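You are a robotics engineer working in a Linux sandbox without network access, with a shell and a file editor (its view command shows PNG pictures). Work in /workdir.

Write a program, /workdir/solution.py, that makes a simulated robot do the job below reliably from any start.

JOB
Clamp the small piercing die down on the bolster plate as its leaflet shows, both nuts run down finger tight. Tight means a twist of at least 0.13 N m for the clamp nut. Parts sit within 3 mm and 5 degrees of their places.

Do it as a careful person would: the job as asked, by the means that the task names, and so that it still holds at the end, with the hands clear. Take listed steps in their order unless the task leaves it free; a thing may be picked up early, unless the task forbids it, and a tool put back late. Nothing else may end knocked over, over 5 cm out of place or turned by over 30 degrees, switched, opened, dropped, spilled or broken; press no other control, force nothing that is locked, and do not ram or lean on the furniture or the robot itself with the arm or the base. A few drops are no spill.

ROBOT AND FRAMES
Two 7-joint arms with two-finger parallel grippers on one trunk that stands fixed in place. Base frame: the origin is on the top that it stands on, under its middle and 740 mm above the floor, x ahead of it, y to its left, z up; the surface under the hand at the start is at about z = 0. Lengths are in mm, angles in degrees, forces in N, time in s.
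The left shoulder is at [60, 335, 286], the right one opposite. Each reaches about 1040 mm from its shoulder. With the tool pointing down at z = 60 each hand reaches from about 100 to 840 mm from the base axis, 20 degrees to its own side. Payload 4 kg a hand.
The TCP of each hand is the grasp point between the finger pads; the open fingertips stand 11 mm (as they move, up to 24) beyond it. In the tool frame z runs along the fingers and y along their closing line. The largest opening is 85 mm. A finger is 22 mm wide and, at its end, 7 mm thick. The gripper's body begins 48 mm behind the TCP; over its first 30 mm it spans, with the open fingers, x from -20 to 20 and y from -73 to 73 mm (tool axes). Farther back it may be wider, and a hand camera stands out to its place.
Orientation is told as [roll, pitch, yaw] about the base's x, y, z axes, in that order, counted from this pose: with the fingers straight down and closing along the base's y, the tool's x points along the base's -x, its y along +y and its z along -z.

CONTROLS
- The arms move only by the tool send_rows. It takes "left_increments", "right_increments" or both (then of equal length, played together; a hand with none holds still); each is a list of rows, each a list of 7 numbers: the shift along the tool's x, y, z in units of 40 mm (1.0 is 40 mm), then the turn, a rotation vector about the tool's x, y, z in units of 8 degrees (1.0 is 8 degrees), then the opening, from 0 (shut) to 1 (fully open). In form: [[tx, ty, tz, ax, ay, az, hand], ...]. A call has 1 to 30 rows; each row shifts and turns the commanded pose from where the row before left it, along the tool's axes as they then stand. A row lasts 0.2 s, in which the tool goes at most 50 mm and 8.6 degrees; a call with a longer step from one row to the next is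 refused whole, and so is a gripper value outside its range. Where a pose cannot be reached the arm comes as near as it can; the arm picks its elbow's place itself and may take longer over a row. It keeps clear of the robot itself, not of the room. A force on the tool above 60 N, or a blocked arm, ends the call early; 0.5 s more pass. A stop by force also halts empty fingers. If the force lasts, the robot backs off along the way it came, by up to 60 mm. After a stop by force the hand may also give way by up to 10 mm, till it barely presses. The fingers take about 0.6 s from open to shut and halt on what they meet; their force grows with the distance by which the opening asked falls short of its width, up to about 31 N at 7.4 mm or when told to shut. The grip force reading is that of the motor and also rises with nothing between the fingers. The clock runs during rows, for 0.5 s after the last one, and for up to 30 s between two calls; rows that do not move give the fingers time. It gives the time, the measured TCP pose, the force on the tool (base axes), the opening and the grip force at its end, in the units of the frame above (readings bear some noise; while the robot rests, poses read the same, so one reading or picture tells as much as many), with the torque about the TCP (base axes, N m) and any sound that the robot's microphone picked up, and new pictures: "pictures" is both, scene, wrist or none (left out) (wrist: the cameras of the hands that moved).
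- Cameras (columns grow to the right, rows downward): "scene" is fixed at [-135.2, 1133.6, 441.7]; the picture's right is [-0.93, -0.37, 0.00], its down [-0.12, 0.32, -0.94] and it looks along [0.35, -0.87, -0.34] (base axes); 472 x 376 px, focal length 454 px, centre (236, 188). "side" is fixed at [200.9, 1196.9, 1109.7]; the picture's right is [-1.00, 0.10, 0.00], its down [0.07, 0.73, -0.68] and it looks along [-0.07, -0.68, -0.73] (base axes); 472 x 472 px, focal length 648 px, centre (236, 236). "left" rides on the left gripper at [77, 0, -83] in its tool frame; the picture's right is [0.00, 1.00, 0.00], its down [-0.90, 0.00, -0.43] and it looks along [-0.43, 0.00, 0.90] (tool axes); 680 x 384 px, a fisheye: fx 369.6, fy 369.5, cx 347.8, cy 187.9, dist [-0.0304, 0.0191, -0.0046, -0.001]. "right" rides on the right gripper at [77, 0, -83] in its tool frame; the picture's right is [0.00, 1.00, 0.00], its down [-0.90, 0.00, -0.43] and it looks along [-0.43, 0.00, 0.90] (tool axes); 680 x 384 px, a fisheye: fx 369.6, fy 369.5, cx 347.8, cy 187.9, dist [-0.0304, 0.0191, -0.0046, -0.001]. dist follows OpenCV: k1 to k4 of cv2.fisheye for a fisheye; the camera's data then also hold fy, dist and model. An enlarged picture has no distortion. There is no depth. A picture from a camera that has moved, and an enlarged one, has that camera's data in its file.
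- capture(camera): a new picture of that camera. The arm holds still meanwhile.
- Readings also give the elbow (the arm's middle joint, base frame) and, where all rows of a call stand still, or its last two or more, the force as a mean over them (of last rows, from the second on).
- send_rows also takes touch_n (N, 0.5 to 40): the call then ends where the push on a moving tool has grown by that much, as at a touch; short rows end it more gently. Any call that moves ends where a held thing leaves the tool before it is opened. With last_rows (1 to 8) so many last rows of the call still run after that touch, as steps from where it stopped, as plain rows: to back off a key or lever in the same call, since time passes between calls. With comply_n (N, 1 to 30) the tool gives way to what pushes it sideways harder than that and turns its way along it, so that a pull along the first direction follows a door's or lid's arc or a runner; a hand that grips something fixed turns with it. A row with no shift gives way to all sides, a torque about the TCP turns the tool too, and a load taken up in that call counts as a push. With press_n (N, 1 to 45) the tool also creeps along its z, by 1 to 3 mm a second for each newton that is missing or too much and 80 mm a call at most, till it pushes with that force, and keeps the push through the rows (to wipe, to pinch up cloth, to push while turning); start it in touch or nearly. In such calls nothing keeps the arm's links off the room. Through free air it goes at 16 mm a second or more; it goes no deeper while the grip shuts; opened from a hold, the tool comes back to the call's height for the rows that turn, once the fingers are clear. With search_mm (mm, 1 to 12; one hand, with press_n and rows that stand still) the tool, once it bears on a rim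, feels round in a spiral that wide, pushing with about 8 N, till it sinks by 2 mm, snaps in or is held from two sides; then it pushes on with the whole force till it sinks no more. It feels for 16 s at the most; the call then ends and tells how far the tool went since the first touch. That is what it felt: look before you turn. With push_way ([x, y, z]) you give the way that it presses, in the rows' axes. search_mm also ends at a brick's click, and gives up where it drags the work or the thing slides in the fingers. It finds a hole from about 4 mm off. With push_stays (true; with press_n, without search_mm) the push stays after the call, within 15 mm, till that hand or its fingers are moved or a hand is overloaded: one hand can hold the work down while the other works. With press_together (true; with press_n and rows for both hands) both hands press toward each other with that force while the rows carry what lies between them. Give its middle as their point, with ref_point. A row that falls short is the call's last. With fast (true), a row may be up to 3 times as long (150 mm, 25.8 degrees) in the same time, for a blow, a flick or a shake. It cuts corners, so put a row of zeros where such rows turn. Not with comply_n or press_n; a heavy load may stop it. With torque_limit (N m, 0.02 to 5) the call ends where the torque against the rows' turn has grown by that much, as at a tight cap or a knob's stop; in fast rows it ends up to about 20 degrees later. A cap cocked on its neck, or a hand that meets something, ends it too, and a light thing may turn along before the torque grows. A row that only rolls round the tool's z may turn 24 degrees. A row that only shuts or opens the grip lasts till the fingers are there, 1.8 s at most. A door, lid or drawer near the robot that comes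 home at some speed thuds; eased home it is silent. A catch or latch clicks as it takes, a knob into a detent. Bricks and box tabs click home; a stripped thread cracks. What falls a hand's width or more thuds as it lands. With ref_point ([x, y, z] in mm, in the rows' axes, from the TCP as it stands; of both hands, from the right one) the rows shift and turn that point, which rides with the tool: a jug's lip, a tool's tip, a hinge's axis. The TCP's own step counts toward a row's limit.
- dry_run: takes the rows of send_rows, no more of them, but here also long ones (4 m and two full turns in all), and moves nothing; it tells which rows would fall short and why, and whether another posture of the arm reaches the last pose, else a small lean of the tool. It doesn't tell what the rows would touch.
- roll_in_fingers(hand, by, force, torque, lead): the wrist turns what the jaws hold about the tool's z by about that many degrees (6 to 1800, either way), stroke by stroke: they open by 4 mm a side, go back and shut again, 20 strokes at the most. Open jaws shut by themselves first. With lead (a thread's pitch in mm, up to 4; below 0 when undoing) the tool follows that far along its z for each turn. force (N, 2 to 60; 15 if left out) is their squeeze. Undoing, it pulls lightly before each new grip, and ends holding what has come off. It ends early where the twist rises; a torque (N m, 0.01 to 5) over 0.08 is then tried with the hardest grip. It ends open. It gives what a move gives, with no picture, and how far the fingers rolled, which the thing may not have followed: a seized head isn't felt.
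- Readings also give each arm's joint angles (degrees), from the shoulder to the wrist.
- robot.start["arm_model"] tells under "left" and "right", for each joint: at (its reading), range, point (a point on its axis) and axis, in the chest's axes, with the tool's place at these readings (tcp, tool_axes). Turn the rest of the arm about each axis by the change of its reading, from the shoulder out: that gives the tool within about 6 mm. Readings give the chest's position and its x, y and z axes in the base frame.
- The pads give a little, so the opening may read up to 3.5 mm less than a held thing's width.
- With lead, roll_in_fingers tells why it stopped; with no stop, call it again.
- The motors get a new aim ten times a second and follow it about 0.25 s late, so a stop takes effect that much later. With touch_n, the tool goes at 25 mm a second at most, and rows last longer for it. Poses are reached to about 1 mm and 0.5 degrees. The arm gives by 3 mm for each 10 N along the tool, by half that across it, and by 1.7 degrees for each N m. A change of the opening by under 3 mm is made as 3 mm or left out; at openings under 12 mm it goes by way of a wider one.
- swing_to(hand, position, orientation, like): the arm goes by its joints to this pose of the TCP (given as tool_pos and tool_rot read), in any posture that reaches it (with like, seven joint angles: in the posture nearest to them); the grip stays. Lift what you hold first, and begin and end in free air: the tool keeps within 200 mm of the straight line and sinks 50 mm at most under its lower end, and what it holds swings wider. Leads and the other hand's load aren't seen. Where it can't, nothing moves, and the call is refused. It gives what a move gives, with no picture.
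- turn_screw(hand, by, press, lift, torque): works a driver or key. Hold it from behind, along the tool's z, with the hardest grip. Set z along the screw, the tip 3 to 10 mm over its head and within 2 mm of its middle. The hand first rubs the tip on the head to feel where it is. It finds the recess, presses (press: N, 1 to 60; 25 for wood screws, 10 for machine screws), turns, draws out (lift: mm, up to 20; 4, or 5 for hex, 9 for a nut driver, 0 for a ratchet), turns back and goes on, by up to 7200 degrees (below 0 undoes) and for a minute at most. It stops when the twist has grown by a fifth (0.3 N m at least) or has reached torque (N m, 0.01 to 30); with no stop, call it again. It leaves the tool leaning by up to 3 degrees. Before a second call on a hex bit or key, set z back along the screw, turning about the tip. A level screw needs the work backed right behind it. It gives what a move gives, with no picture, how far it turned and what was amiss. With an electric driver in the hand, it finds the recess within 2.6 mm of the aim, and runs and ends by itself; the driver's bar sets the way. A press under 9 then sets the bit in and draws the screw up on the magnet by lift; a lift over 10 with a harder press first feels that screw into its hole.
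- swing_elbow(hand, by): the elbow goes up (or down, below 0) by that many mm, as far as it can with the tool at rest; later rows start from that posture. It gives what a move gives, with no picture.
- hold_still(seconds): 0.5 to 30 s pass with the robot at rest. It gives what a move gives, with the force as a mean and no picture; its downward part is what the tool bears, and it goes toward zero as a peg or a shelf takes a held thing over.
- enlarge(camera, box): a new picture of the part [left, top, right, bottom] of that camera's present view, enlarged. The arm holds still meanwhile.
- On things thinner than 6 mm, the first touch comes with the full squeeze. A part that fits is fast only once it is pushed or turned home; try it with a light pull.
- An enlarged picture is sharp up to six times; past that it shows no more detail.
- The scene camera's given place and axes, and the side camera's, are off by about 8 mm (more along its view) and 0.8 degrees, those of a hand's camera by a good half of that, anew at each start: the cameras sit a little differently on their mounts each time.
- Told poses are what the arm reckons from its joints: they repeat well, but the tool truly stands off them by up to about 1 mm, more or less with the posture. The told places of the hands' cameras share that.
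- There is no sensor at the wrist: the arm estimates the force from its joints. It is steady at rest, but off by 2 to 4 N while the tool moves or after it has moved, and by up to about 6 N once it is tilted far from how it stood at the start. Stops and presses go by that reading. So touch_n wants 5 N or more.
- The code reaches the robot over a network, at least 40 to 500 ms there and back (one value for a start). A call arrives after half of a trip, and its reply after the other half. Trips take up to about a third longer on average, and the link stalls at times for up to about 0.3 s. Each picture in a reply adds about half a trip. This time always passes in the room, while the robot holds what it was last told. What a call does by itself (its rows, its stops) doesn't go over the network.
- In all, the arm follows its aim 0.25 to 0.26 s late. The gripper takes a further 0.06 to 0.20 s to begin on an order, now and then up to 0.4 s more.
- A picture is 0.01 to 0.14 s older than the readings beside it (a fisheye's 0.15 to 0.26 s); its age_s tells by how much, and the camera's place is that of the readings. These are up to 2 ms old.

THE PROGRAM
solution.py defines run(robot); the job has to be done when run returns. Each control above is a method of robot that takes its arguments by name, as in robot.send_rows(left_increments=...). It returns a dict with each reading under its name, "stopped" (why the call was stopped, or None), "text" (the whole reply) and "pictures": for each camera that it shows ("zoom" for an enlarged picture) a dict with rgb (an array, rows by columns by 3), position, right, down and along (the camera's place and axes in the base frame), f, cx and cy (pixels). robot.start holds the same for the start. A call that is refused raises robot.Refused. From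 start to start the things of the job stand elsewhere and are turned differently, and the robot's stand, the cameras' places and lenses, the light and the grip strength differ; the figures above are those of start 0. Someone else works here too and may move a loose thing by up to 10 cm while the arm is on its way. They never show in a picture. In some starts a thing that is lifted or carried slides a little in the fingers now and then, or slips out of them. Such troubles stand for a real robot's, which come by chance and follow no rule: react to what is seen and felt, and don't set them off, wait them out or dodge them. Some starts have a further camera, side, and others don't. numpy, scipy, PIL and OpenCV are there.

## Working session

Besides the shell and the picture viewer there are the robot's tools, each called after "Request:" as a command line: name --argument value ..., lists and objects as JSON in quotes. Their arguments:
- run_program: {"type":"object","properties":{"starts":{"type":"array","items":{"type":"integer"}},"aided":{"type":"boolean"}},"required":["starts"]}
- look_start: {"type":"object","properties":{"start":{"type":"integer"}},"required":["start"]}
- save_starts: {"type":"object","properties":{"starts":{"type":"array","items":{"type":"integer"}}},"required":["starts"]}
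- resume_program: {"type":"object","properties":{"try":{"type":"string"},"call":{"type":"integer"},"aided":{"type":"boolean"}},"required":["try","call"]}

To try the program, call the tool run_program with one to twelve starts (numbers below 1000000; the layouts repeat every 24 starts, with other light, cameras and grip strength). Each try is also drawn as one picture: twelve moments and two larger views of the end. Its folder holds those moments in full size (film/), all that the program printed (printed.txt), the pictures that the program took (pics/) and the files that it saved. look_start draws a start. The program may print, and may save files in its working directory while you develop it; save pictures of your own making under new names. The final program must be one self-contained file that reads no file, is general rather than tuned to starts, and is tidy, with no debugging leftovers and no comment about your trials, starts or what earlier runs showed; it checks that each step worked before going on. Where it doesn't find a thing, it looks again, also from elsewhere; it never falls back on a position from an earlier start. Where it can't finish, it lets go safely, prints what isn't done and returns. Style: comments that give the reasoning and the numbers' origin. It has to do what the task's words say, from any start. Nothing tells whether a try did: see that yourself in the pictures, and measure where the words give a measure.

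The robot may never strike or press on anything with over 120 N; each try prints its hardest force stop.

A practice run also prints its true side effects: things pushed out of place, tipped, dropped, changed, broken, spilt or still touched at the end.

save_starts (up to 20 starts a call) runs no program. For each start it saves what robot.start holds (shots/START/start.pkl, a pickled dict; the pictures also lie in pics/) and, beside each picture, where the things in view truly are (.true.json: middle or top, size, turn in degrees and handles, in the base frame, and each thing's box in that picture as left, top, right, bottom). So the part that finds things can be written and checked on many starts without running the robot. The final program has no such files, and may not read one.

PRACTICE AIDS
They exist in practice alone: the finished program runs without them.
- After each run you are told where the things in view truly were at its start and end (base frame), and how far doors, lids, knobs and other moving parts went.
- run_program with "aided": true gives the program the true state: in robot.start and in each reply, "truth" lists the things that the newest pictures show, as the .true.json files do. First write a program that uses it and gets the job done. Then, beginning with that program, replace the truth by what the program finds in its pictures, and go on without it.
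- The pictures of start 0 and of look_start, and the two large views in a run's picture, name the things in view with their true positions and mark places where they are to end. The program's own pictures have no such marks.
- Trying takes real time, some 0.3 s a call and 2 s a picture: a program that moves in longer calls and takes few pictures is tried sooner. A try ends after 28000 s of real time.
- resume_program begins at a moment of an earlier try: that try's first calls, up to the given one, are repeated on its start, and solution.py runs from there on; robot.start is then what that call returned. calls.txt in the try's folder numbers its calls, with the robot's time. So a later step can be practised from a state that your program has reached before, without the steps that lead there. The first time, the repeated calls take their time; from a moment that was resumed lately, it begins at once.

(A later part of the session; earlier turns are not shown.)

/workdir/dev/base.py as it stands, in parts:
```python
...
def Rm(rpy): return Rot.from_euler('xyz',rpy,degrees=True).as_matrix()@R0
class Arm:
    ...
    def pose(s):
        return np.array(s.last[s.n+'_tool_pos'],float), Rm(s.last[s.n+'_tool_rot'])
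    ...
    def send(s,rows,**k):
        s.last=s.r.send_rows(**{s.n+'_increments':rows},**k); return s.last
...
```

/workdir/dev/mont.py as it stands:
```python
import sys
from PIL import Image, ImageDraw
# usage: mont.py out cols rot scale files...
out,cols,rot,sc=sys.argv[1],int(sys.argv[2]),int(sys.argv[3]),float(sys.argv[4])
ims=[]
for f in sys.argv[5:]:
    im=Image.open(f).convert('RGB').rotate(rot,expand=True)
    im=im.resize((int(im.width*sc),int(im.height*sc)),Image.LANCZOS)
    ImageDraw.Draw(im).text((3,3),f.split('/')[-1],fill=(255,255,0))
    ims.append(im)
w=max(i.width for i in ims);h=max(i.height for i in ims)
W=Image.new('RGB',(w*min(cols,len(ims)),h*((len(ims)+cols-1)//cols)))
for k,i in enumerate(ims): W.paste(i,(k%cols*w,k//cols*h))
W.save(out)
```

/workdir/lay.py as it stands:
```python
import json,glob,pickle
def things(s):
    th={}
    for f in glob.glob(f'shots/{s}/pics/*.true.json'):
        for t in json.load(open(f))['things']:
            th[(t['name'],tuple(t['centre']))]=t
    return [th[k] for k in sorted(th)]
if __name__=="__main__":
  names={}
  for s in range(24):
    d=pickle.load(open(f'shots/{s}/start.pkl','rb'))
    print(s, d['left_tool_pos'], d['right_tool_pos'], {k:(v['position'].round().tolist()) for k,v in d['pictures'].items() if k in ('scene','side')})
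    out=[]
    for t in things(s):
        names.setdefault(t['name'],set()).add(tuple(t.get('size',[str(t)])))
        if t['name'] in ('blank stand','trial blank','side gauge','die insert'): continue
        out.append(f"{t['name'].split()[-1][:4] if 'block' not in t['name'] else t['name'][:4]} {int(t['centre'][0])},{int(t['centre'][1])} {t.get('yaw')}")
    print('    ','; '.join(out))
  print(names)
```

View /workdir/pics/t.png

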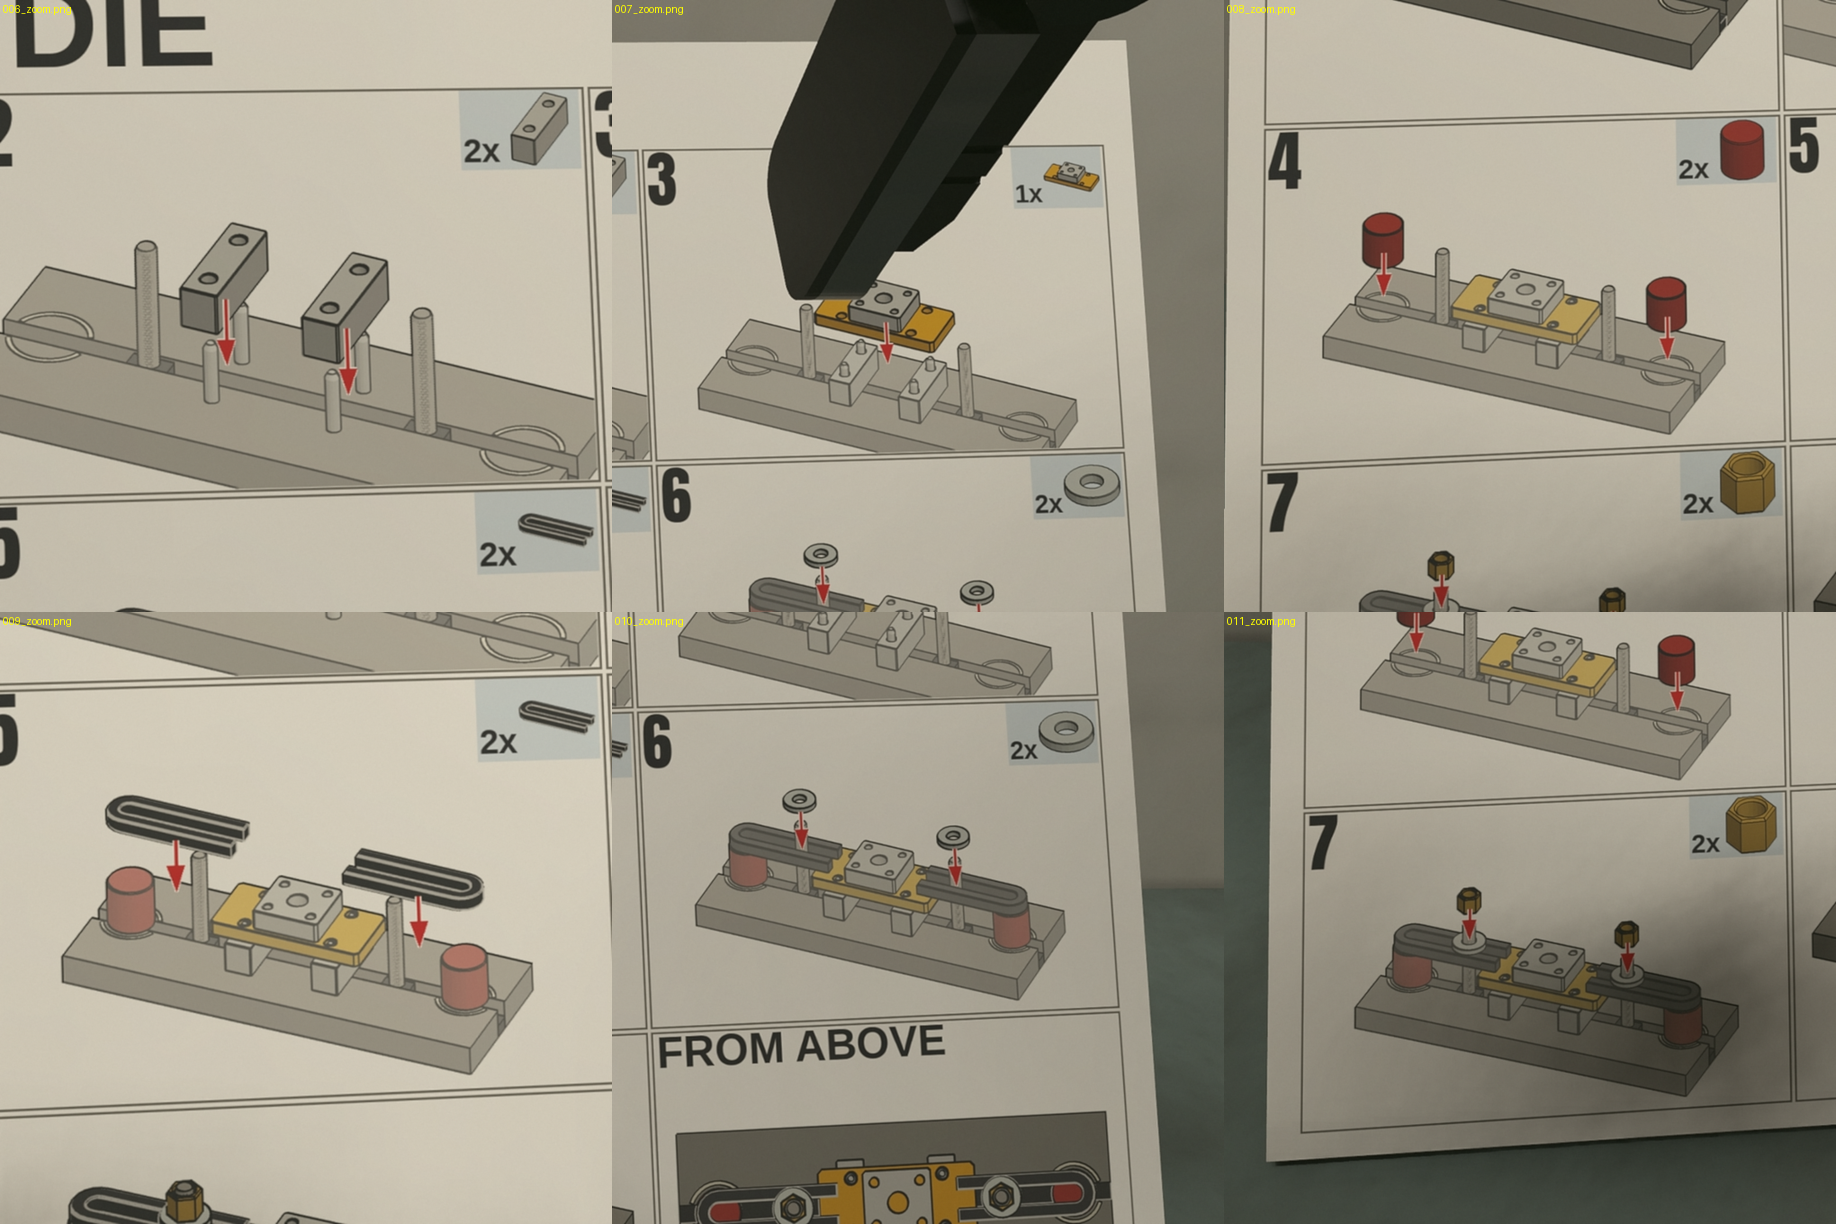

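View /workdir/pics/t2.png

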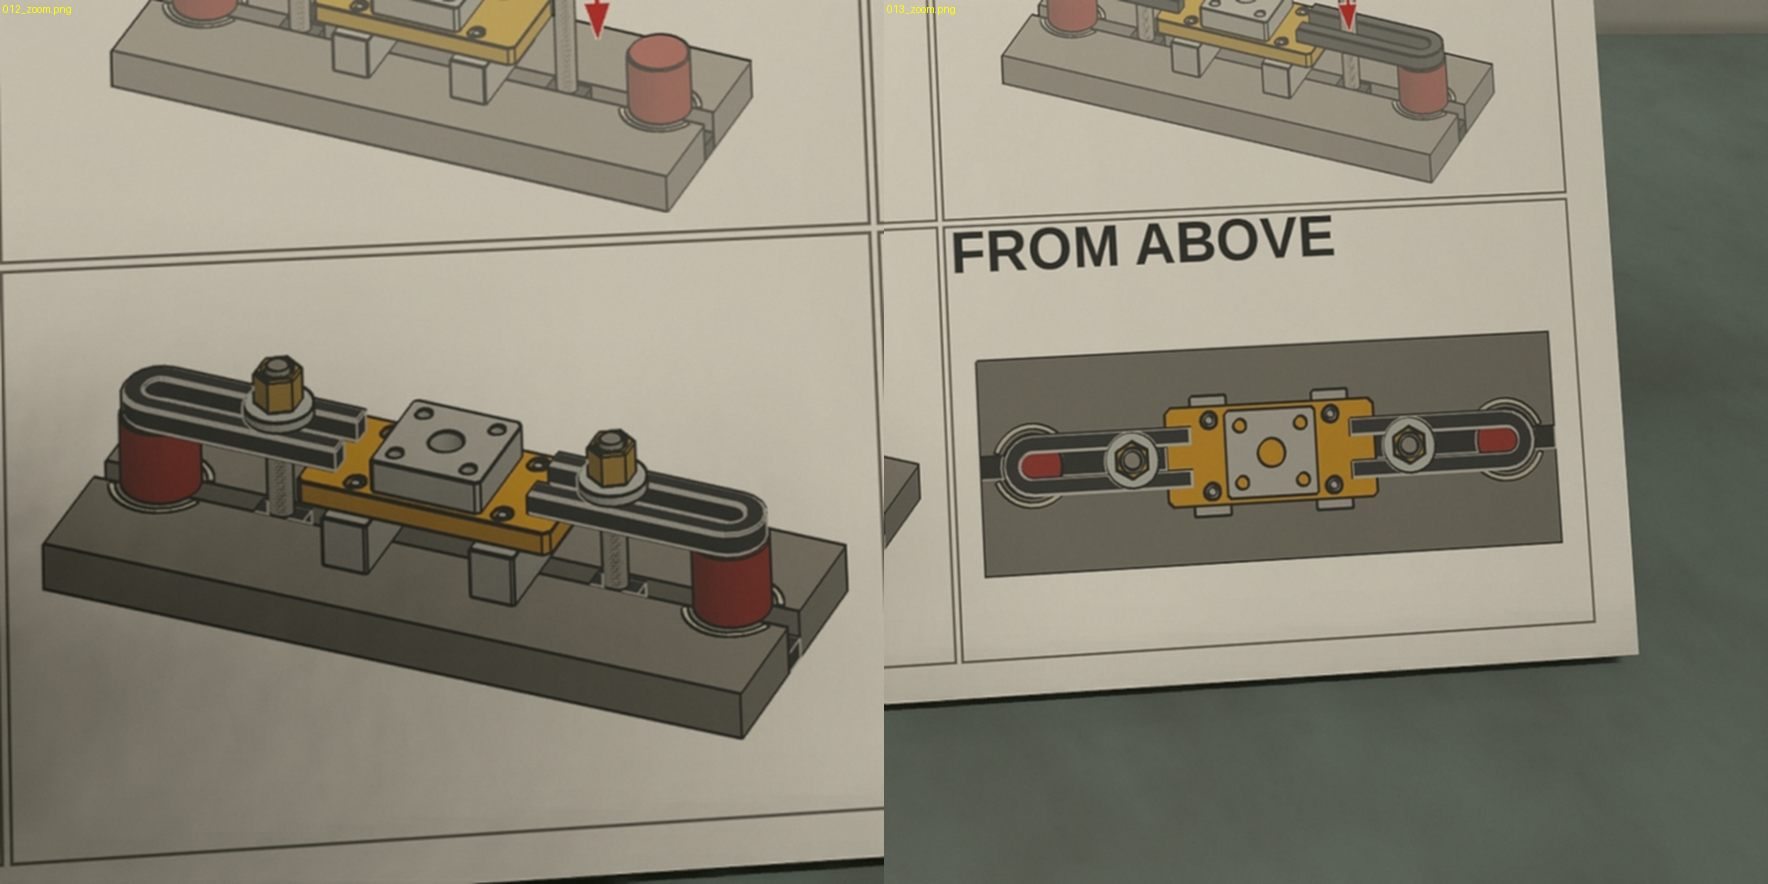

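View /workdir/pics/t3.png

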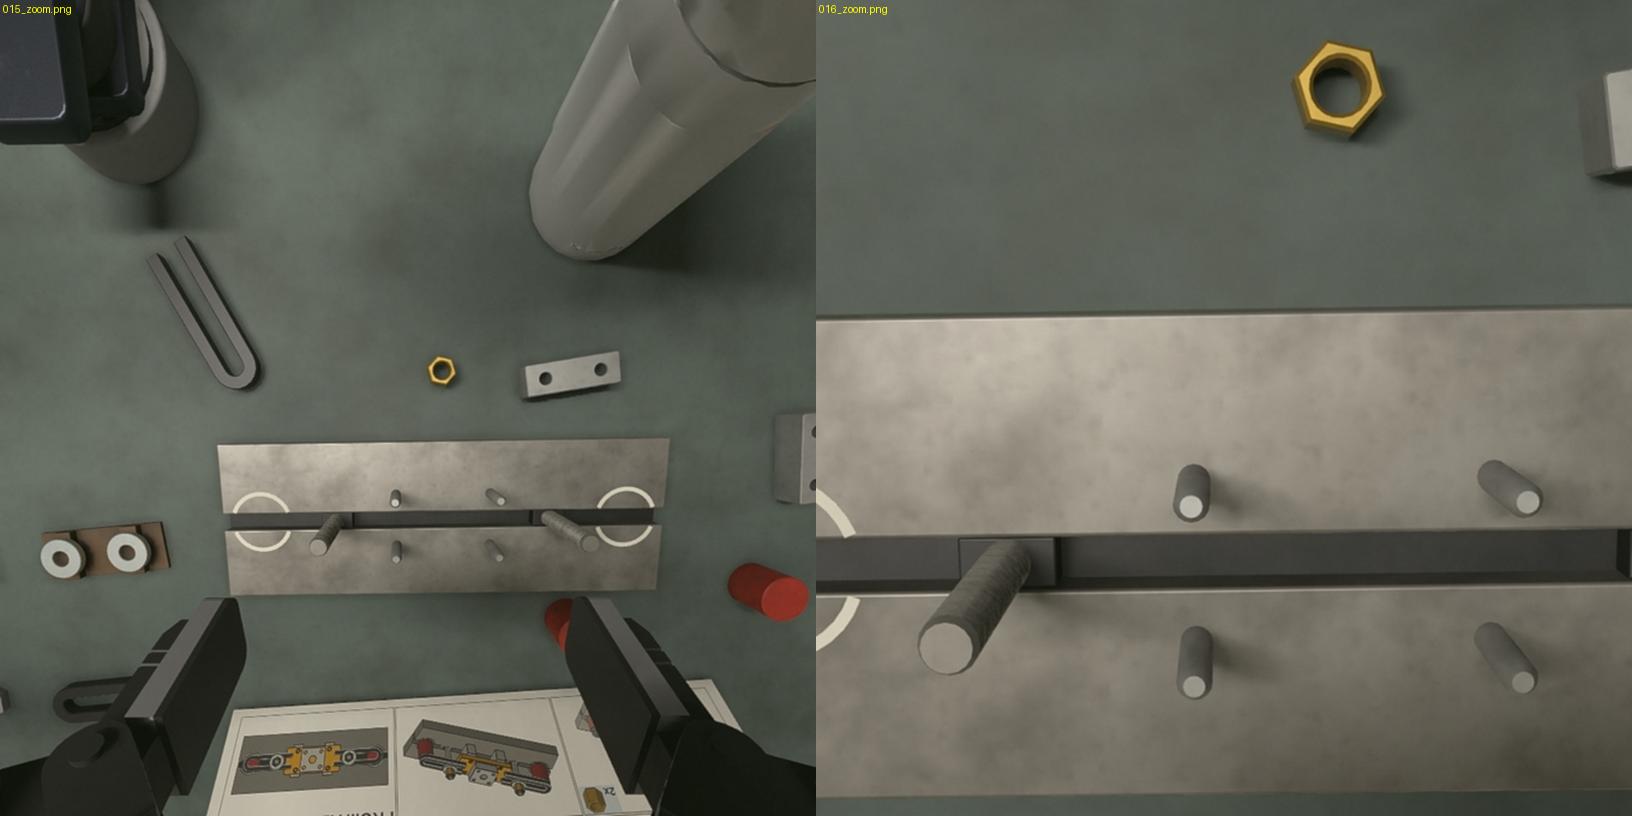

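```bash
cd /workdir
cat >> dev/base.py <<'EOF'
def proj(pic,P):
    P=np.array(P,float)-pic['position']
    x,y,z=P@pic['right'],P@pic['down'],P@pic['along']
    if 'dist' in pic:
        r=np.hypot(x,y); th=np.arctan2(r,z); k=pic['dist']
        td=th*(1+k[0]*th**2+k[1]*th**4+k[2]*th**6+k[3]*th**8)
        return pic['cx']+pic['f']*td*x/r, pic['cy']+pic['fy']*td*y/r
    return pic['cx']+pic['f']*x/z, pic['cy']+pic['f']*y/z
def goy(A,p,rpy,**k):
    """interpolate euler angles, so the yaw may wind"""
    p0,_=A.pose(); e0=np.array(A.last[A.n+'_tool_rot'],float)
    e0[2]+=360*np.round((getattr(A,'yaw',0)-e0[2])/360)
    e1=np.array(rpy,float); p=np.array(p,float)
    if 'grip' in k: A.grip=k.pop('grip')
    n=int(max(1,np.ceil(np.linalg.norm(p-p0)/40),np.ceil(np.linalg.norm(e1-e0)/8)))
    rows=[]
    for i in range(n):
        Ra=Rm(e0+(e1-e0)*i/n);Rb=Rm(e0+(e1-e0)*(i+1)/n)
        rows.append([float(v) for v in list(Ra.T@(p-p0)/n/40)+list(np.degrees(Rot.from_matrix(Ra.T@Rb).as_rotvec())/8)+[A.grip]])
    rows+=[[0,0,0,0,0,0,A.grip]]*2
    for i in range(0,len(rows),30): r=A.send(rows[i:i+30],**k)
    A.yaw=rpy[2]
    print('go',A.n,np.round(p,1),rpy,'->',r[A.n+'_tool_pos'],r[A.n+'_tool_rot'],r[A.n+'_force'],r[A.n+'_joint angles'],r[A.n+'_width'],r['stopped'],r['time_s'])
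    return r
EOF
cat > dev/e1.py <<'EOF'
import pickle
def run(robot):
    L=Arm(robot,'left'); Rr=Arm(robot,'right')
    sc=robot.start['pictures']['scene']
    log=[]
    def z(cam,box,tag):
        r=robot.enlarge(camera=cam,box=[float(b) for b in box]); log.append((tag,r)); return r
    P=np.array([330,620,330])
    az=np.degrees(np.arctan2(*(P-sc['position'])[1::-1]))
    u,v=proj(sc,P+[0,0,110]); print(az,u,v)
    P=np.array([330,620,150])
    u,v=proj(sc,P+[0,0,110]); print(az,u,v)
    goy(L,[330,620,290],[0,0,az])
    goy(L,P,[0,0,az]); z('scene',[max(0,u-110),max(0,v-110),u+110,v+110],'g1')
    goy(L,P,[0,0,az],grip=22/85); z('scene',[max(0,u-110),max(0,v-110),u+110,v+110],'g2')
    goy(L,P,[0,0,az-90],grip=1); z('scene',[max(0,u-110),max(0,v-110),u+110,v+110],'g3')
    goy(L,[250,700,300],[0,0,az-60])
    # right hand: views of the bolster
    C=np.array([293,190,22.])
    for yaw,h,pitch in [(0,200,0),(-90,200,0),(-180,200,0),(-270,200,0),(-180,130,0),(-180,280,0),(-180,220,18),(-90,220,18),(0,220,18)]:
        R=Rm([0,pitch,yaw]); look=R@np.array([-0.30,0,0.954]); cam=np.array([77,0,-83])
        t=(h+83-22)/-look[2]; p=C-look*t-R@cam
        goy(Rr,p,[0,pitch,yaw]); z('right',[120,0,570,280],'b')
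    goy(Rr,[260,-50,250],[0,0,-180]); z('right',[100,0,600,330],'pole')
    goy(Rr,[200,-200,200],[0,-10,-220]); z('right',[100,0,600,330],'pole')
    pickle.dump((robot.start,log),open('log.pkl','wb'))
EOF
cat dev/base.py dev/e1.py > solution.py
```

```text
(no output)
```

Request:
run_program --starts '[0]' --aided true

```text
start 0: the program ran to its end; ended at 48 s after 30 calls; force stops 0; side effects: none; picture: runs/007_start0/film.png
truly, at the start (base frame, mm): piercing die middle [87.0, 561.0, 15.0], turned -152.0 degrees; riser block middle [189.0, 314.0, 13.0], turned 8.0 degrees; heel block middle [360.0, 481.0, 19.0], turned -98.0 degrees; hairpin strap middle [145.0, 46.0, 6.0], turned 27.0 degrees; clamp washer middle [321.0, -32.0, 15.0], turned -85.0 degrees; riser block middle [253.0, 499.0, 13.0], turned 97.0 degrees; heel block middle [389.0, 327.0, 19.0], turned 101.0 degrees; hairpin strap middle [456.0, -64.0, 6.0], turned -84.0 degrees; clamp washer middle [325.0, -85.0, 15.0], turned -85.0 degrees; clamp nut middle [414.0, 33.0, 9.0], turned -34.0 degrees; clamp nut middle [185.0, 220.0, 9.0], turned -13.0 degrees; washer rest middle [323.0, -58.0, 6.0], turned -85.0 degrees; clamping leaflet middle [554.0, 252.0, 133.0], turned -87.0 degrees; trial blank middle [281.0, -255.0, 40.0], turned -90.0 degrees; blank stand middle [296.0, -255.0, 20.0], turned -90.0 degrees; side gauge middle [459.0, -240.0, 4.0], turned 0.0 degrees
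truly, at the end (base frame, mm): piercing die middle [87.0, 561.0, 15.0], turned -152.0 degrees; riser block middle [189.0, 314.0, 13.0], turned 8.0 degrees; heel block middle [360.0, 481.0, 19.0], turned -98.0 degrees; hairpin strap middle [145.0, 46.0, 6.0], turned 27.0 degrees; clamp washer middle [321.0, -32.0, 15.0], turned -85.0 degrees; riser block middle [253.0, 499.0, 13.0], turned 97.0 degrees; heel block middle [389.0, 327.0, 19.0], turned 101.0 degrees; hairpin strap middle [456.0, -64.0, 6.0], turned -84.0 degrees; clamp washer middle [325.0, -85.0, 15.0], turned -85.0 degrees; clamp nut middle [414.0, 33.0, 9.0], turned -34.0 degrees; clamp nut middle [185.0, 220.0, 9.0], turned -13.0 degrees; trial blank middle [281.0, -255.0, 40.0], turned -90.0 degrees; die insert middle [176.0, -235.0, 7.0], turned 90.0 degrees; blank stand middle [296.0, -255.0, 20.0], turned -90.0 degrees; die insert middle [176.0, -315.0, 7.0], turned -90.0 degrees; washer rest middle [323.0, -58.0, 6.0], turned -85.0 degrees
0, np.float64(-47.830873339467054)] -> [329.8, 619.9, 149.4] [0.1, 0.0, -47.8] [1.6, -0.5, 0.4] [-26.5, 24.4, 28.1, 110.5, -15.0, 48.5, -69.8] 85.1 None 4.0
go left [330. 620. 150.] [0, 0, np.float64(-47.830873339467054)] -> [329.9, 620.0, 149.6] [0.1, 0.0, -47.8] [1.5, -0.4, 0.3] [-26.5, 24.4, 28.1, 110.5, -15.0, 48.5, -69.8] 22.4 None 5.5
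go left [330. 620. 150.] [0, 0, np.float64(-137.83087333946705)] -> [330.5, 619.9, 149.7] [-0.2, -0.4, -137.9] [1.2, -0.2, -0.3] [-42.6, 23.3, 5.9, 109.4, -2.9, 47.8, 7.9] 85.1 None 9.1
go left [250. 700. 300.] [0, 0, np.float64(-107.83087333946705)] -> [248.7, 700.2, 300.1] [0.0, 0.1, -107.9] [0.2, 0.9, -0.3] [-50.5, 15.4, 16.7, 90.2, -4.5, 75.0, -4.3] 85.1 None 11.3
go right [287.9 190.  200. ] [0, 0, 0] -> [288.6, 189.9, 199.7] [0.0, 0.0, 0.1] [-1.4, -0.8, 0.5] [67.5, 39.8, 2.6, 68.7, -1.8, 71.5, 115.1] 85.1 None 13.3
go right [293.  195.1 200. ] [0, 0, -90] -> [293.1, 195.4, 200.0] [-0.2, 0.0, -90.2] [-0.7, 1.4, 0.2] [78.0, 41.9, 24.5, 67.4, -16.9, 74.2, 35.3] 85.1 None 17.0
go right [298.1 190.  200. ] [0, 0, -180] -> [297.7, 190.0, 199.7] [0.1, 0.1, -180.0] [-0.5, 0.7, -0.9] [86.6, 45.0, 44.0, 68.7, -30.0, 77.5, -45.1] 85.1 None 20.6
go right [293.  184.9 200. ] [0, 0, -270] -> [292.9, 184.8, 199.5] [0.0, -0.1, 90.2] [-0.7, 0.0, -0.5] [94.8, 50.7, 64.6, 71.1, -44.8, 83.7, -125.4] 85.1 None 24.2
go right [276.1 190.  130. ] [0, 0, -180] -> [276.3, 190.0, 130.6] [-0.1, -0.2, 179.8] [-0.2, 0.9, 3.1] [89.2, 48.1, 42.7, 77.0, -33.3, 67.6, -43.7] 85.1 None 27.9
go right [323.2 190.  280. ] [0, 0, -180] -> [323.1, 189.6, 280.3] [-0.2, 0.2, 179.8] [-1.5, -0.3, 1.1] [81.9, 43.3, 45.0, 55.6, -29.0, 90.4, -46.3] 85.1 None 29.9
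go right [242.8 190.  200.3] [0, 18, -180] -> [242.4, 189.7, 200.5] [0.3, 18.1, -179.5] [0.5, 0.6, -1.0] [109.5, 43.3, 54.0, 81.2, -19.1, 63.3, -58.6] 85.1 None 31.7
go right [293.  139.8 200.3] [0, 18, -90] -> [293.1, 140.0, 199.9] [0.1, 18.0, -90.0] [-0.4, 0.9, -1.5] [67.1, 25.1, 13.0, 98.7, -22.6, 43.6, 48.6] 85.1 None 35.4
go right [343.2 190.  200.3] [0, 18, 0] -> [342.4, 189.7, 199.5] [0.1, 18.3, -0.2] [0.0, 0.1, -0.2] [51.2, 52.5, -7.1, 46.9, -9.6, 91.0, 124.5] 85.1 None 39.0
go right [260. -50. 250.] [0, 0, -180] -> [260.2, -49.8, 250.5] [0.1, 0.3, -180.0] [-0.6, 1.6, 1.0] [86.1, 9.2, 36.8, 109.1, -5.8, 63.5, -47.0] 85.1 None 44.8
go right [ 200. -200.  200.] [0, -10, -220] -> [200.2, -200.0, 201.0] [0.3, -10.1, 140.1] [0.5, 0.5, 0.0] [79.2, -9.1, 46.1, 135.5, -3.7, 54.1, -71.3] 85.1 None 47.3
```

```bash
cd /workdir; ls runs/007_start0/; P=runs/007_start0/pics; Z=($(ls $P/*zoom.png)); python3 dev/mont.py pics/t.png 3 0 1.3 ${Z[0]} ${Z[1]} ${Z[2]};  python3 dev/mont.py pics/t2.png 4 0 0.6 ${Z[@]:3:11}
```

```text
calls.txt
film
film.png
log.pkl
pics
printed.txt
solution.py
```

View /workdir/pics/t.png

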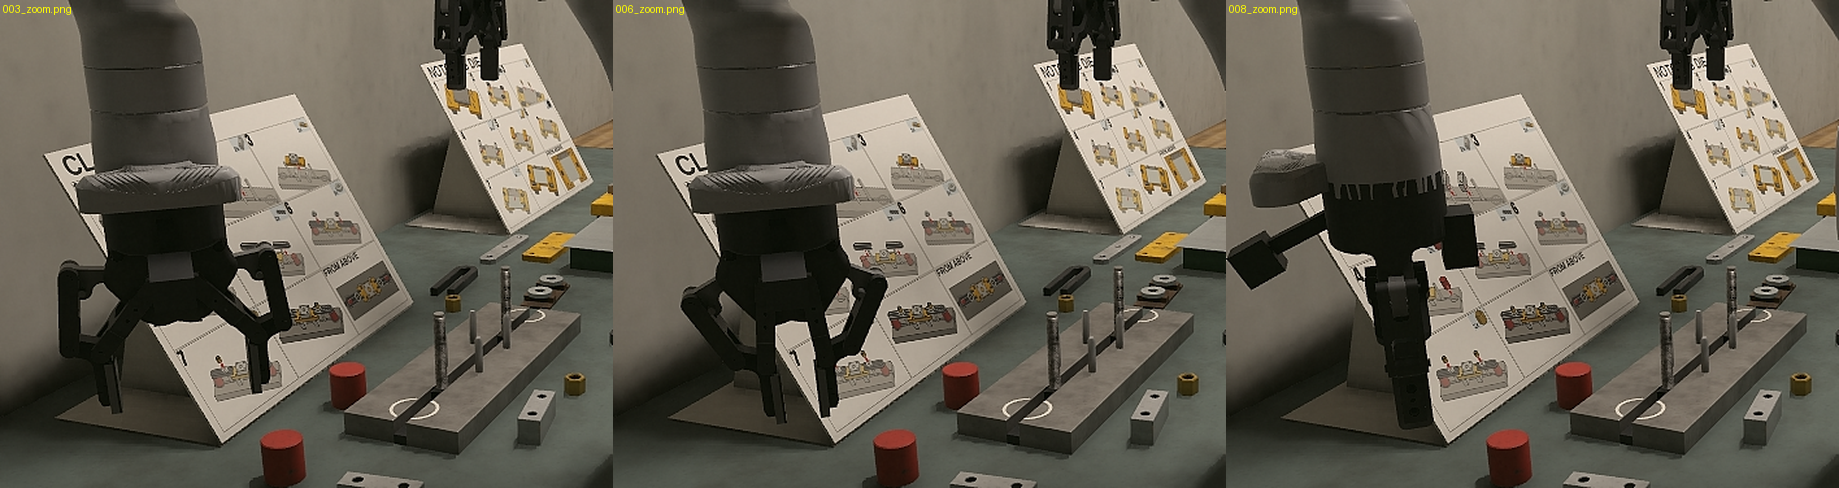

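View /workdir/pics/t2.png

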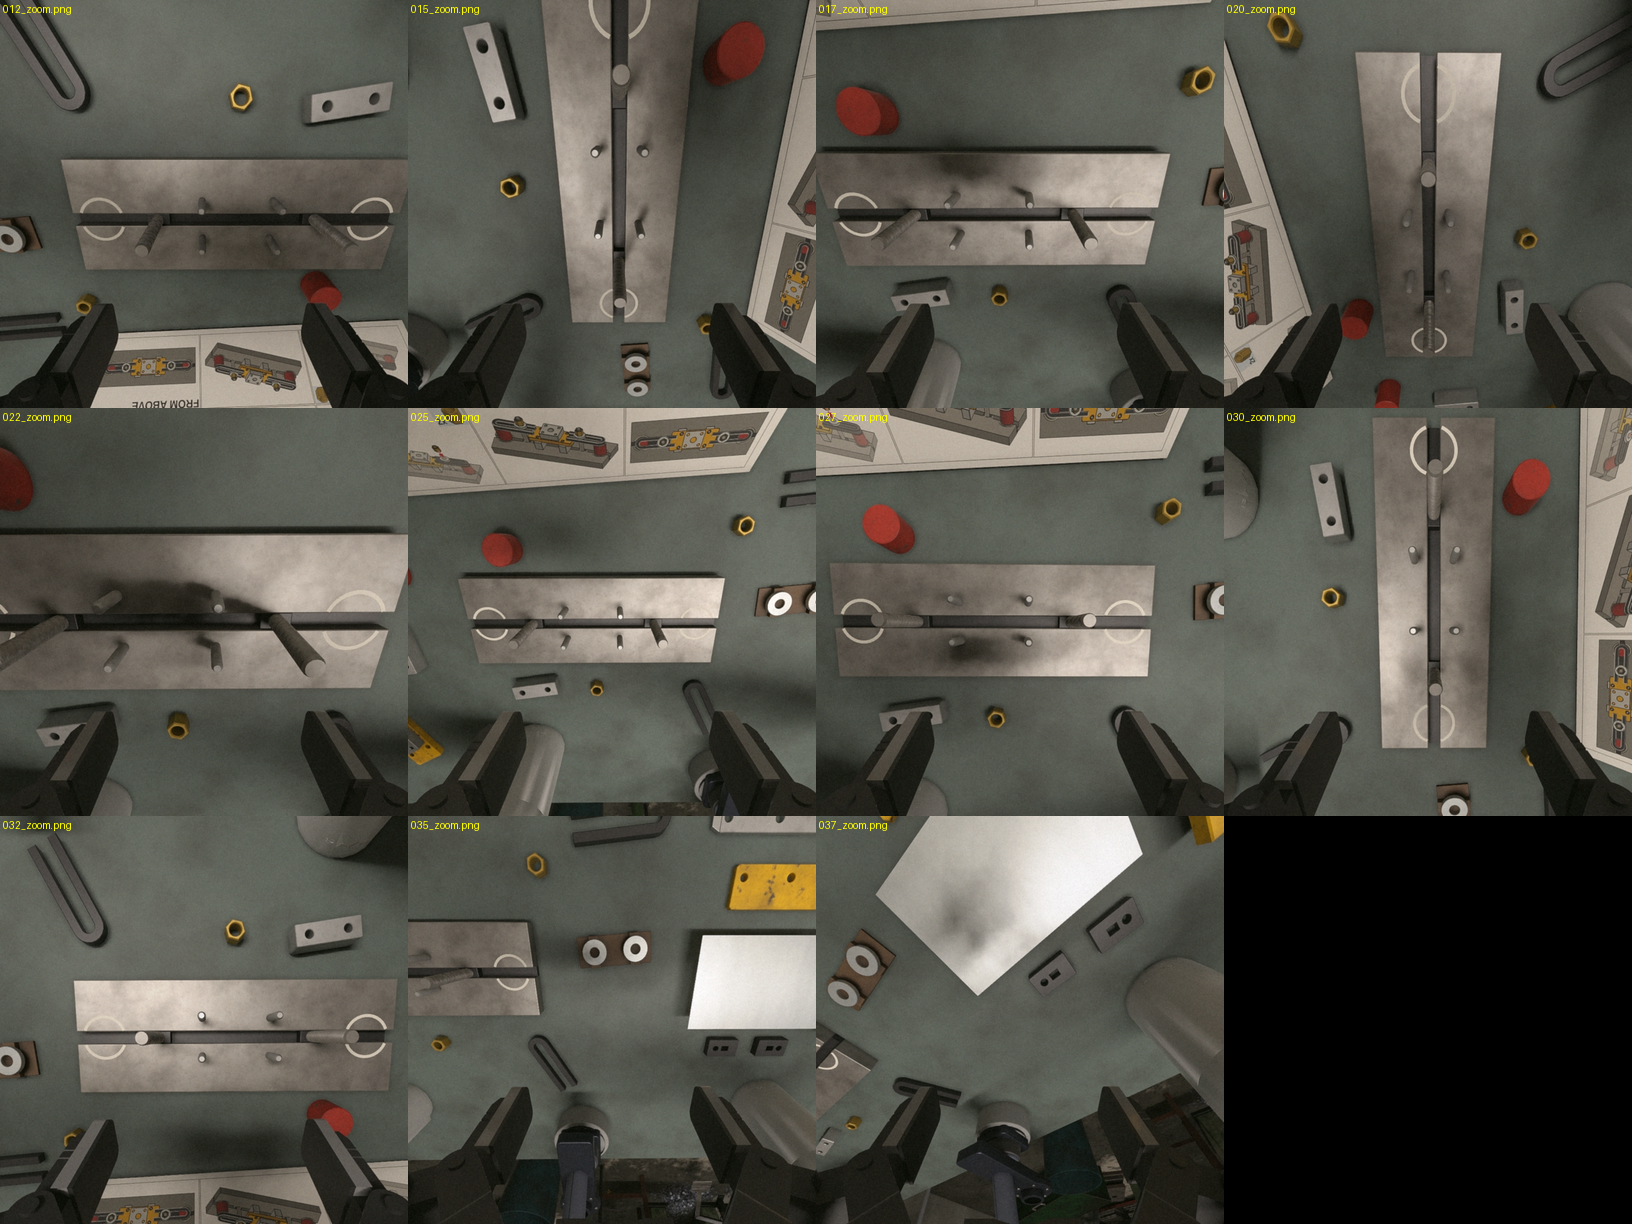

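```bash
cd /workdir; cat > dev/tri.py <<'EOF'
import pickle,numpy as np
st,log=pickle.load(open('runs/007_start0/log.pkl','rb'))
B=[r['pictures']['zoom'] for t,r in log if t=='b']
def ray(p,u,v):
    d=p['right']*(u-p['cx'])/p['f']+p['down']*(v-p['cy'])/p['f']+p['along']; return p['position'],d/np.linalg.norm(d)
def tri(obs):
    A=np.zeros((3,3));b=np.zeros(3)
    for p,u,v in obs:
        o,d=ray(p,u,v);M=np.eye(3)-np.outer(d,d);A+=M;b+=M@o
    return np.linalg.solve(A,b)
def o(i,x,y): return B[i],(x-408*(i%4))/.6,(y-408*(i//4))/.6
print(B[0]['f'],B[0]['cx'],B[0]['cy'],B[0]['right'],B[0]['along'])
for n,obs in dict(c1=[o(0,62,160),o(2,1145,264),o(8,75,981),o(6,1147,676)],c2=[o(0,85,269),o(2,1169,154),o(8,82,1091),o(6,1154,565)],c3=[o(0,388,269),o(8,389,1090),o(6,830,563),o(7,1494,418)],
   s1=[o(0,142,249),o(2,1091,243),o(8,142,1038),o(6,1089,620)],s2=[o(0,346,244),o(2,881,243),o(8,352,1036),o(6,877,620)],
   p1=[o(0,202,206),o(2,1029,245),o(8,202,1016),o(6,1028,642)],p2=[o(0,203,250),o(2,1032,201),o(8,202,1058),o(6,1028,600)],p3=[o(0,280,210),o(2,954,245),o(8,279,1015),o(6,952,641)]).items(): print(n,tri(obs).round(1))
for t,r in log[:3]:
    p=r['pictures']['zoom']; print(r['left_tool_pos'],r['left_tool_rot'])
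EOF
python3 dev/tri.py
```

```text
427.2 345.7 418.8 [-1.2e-03  1.0e+00  9.0e-04] [ 0.4312  0.0013 -0.9022]
c1 [239.5  52.7  29.3]
c2 [355.5  53.3  30.9]
c3 [355.1 387.2  31.2]
s1 [297.5 138.  103. ]
s2 [296.1 302.1  98.7]
p1 [276.7 184.2  58. ]
p2 [317.9 183.8  59.2]
p3 [277.9 254.8  62.9]Traceback (most recent call last):
  File "/workdir/dev/tri.py", line 17, in <module>
    p=r['pictures']['zoom']; print(r['left_tool_pos'],r['left_tool_rot'])
                                   ~^^^^^^^^^^^^^^^^^
KeyError: 'left_tool_pos'
```

```bash
cd /workdir; cat > dev/t.py <<'EOF'
import pickle,numpy as np,re,ast
exec(open('dev/base.py').read())
np.set_printoptions(precision=3,suppress=True,linewidth=200)
st,log=pickle.load(open('runs/007_start0/log.pkl','rb'))
print(list(log[3][1]), log[3][1]['text'])
lines=[l for l in open('runs/007_start0/printed.txt') if l.startswith('go right')]
for l,(t,r) in zip(lines,log[3:]):
    a=re.findall(r'\[[^\]]*\]',l.split('->')[1]); p=np.array(eval(a[0])); R=Rm(eval(a[1]))
    z=r['pictures']['zoom']
    print(R.T@(z['position']-p), R.T@z['along'], R.T@z['right'], z['f'],z['cx'],z['cy'])
for s in range(8):
    d=pickle.load(open(f'shots/{s}/start.pkl','rb'))
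    for h in ('left','right'):
        z=d['pictures'][h]; R=Rm(d[h+'_tool_rot']); R2=np.array(d['arm_model'][h]['tool_axes']).T
        print(s,h,R.T@(z['position']-d[h+'_tool_pos']),R2.T@z['along'],R2.T@z['right'], np.array(d['arm_model'][h]['tcp'])+d['chest position']-d[h+'_tool_pos'])
EOF
python3 dev/t.py
```

```text
['stopped', 'text', '1.16 times; it has an f, cx and cy of its own', 'truth', 'pictures'] 1.16 times; it has an f, cx and cy of its own
[ 75.701  -0.768 -84.   ] [-0.431  0.001  0.902] [-0.001  1.    -0.001] 427.2 345.7 418.8
[ 76.207   1.442 -83.706] [-0.429  0.001  0.903] [ 0.  1. -0.] 427.2 345.7 418.8
[ 78.346   0.846 -83.862] [-0.43  -0.     0.903] [0. 1. 0.] 427.2 345.7 418.8
[ 77.758  -1.128 -83.736] [-0.431 -0.001  0.902] [-0.001  1.     0.001] 427.2 345.7 418.8
[ 78.512   0.879 -83.676] [-0.43  -0.001  0.903] [-0.001  1.     0.   ] 427.2 345.7 418.8
[ 78.196   0.536 -83.73 ] [-0.429  0.     0.903] [0. 1. 0.] 427.2 345.7 418.8
[ 78.383   0.461 -83.373] [-0.43   0.001  0.903] [-0.001  1.    -0.001] 427.2 345.7 418.8
[ 76.428   1.347 -84.096] [-0.429  0.001  0.903] [-0.     1.    -0.001] 427.2 345.7 418.8
[ 75.852  -0.812 -84.14 ] [-0.432  0.001  0.902] [-0.     1.    -0.001] 427.2 345.7 418.8
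[ 78.241   0.547 -83.991] [-0.43   0.001  0.903] [ 0.001  1.    -0.001] 367.5 335.4 376.5
[ 78.429  -0.582 -84.061] [-0.429  0.     0.903] [-0.     1.    -0.001] 367.5 335.4 376.5
0 left [ 76.501  -0.666 -84.   ] [-0.431  0.     0.902] [ 0.  1. -0.] [-0.2 -0.1  0. ]
0 right [ 75.055  -0.569 -83.831] [-0.431  0.     0.902] [-0.  1. -0.] [ 0.2 -0.2 -0.1]
1 left [ 76.1  -0.5 -83.9] [-0.429  0.001  0.903] [ 0.001  1.    -0.   ] [-0.2 -0.1  0. ]
1 right [ 74.9    -0.169 -84.1  ] [-0.429  0.001  0.903] [ 0.001  1.    -0.   ] [-0.1 -0.1  0.2]
2 left [ 77.7    -0.254 -83.501] [-0.43   0.001  0.903] [-0.     1.    -0.001] [-0.1  0.1 -0.2]
2 right [ 77.4  -1.1 -83.7] [-0.43   0.001  0.903] [-0.     1.    -0.001] [0.  0.  0.2]
3 left [ 76.554  -0.3   -83.734] [-0.43   0.     0.903] [ 0.  1. -0.] [-0.1  0.2  0. ]
3 right [ 76.102  -1.021 -83.702] [-0.429  0.001  0.903] [ 0.  1. -0.] [-0.2  0.   0.1]
4 left [ 77.401  -0.365 -83.9  ] [-0.431 -0.001  0.902] [-0.  1.  0.] [ 0.1  0.  -0.1]
4 right [ 77.057  -1.519 -83.737] [-0.431 -0.     0.902] [0. 1. 0.] [-0.1 -0.1 -0.2]
5 left [ 76.4   0.1 -83.7] [-0.431  0.     0.902] [-0.     1.    -0.001] [ 0.1 -0.3  0. ]
5 right [ 75.854   0.554 -83.734] [-0.431  0.     0.902] [ 0.  1. -0.] [ 0.1 -0.3  0. ]
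6 left [ 77.4   0.5 -83.8] [-0.431  0.001  0.902] [ 0.001  1.    -0.   ] [-0.1 -0.2 -0.1]
6 right [ 78.2     0.283 -83.8  ] [-0.431  0.001  0.902] [ 0.     1.    -0.001] [-0.1 -0.2  0. ]
7 left [ 76.3  -0.6 -83.7] [-0.43   0.001  0.903] [ 0.002  1.    -0.   ] [ 0.3 -0.2  0.2]
7 right [ 75.8    -0.554 -83.701] [-0.43   0.001  0.903] [ 0.001  1.    -0.001] [-0.1 -0.5  0.1]
```

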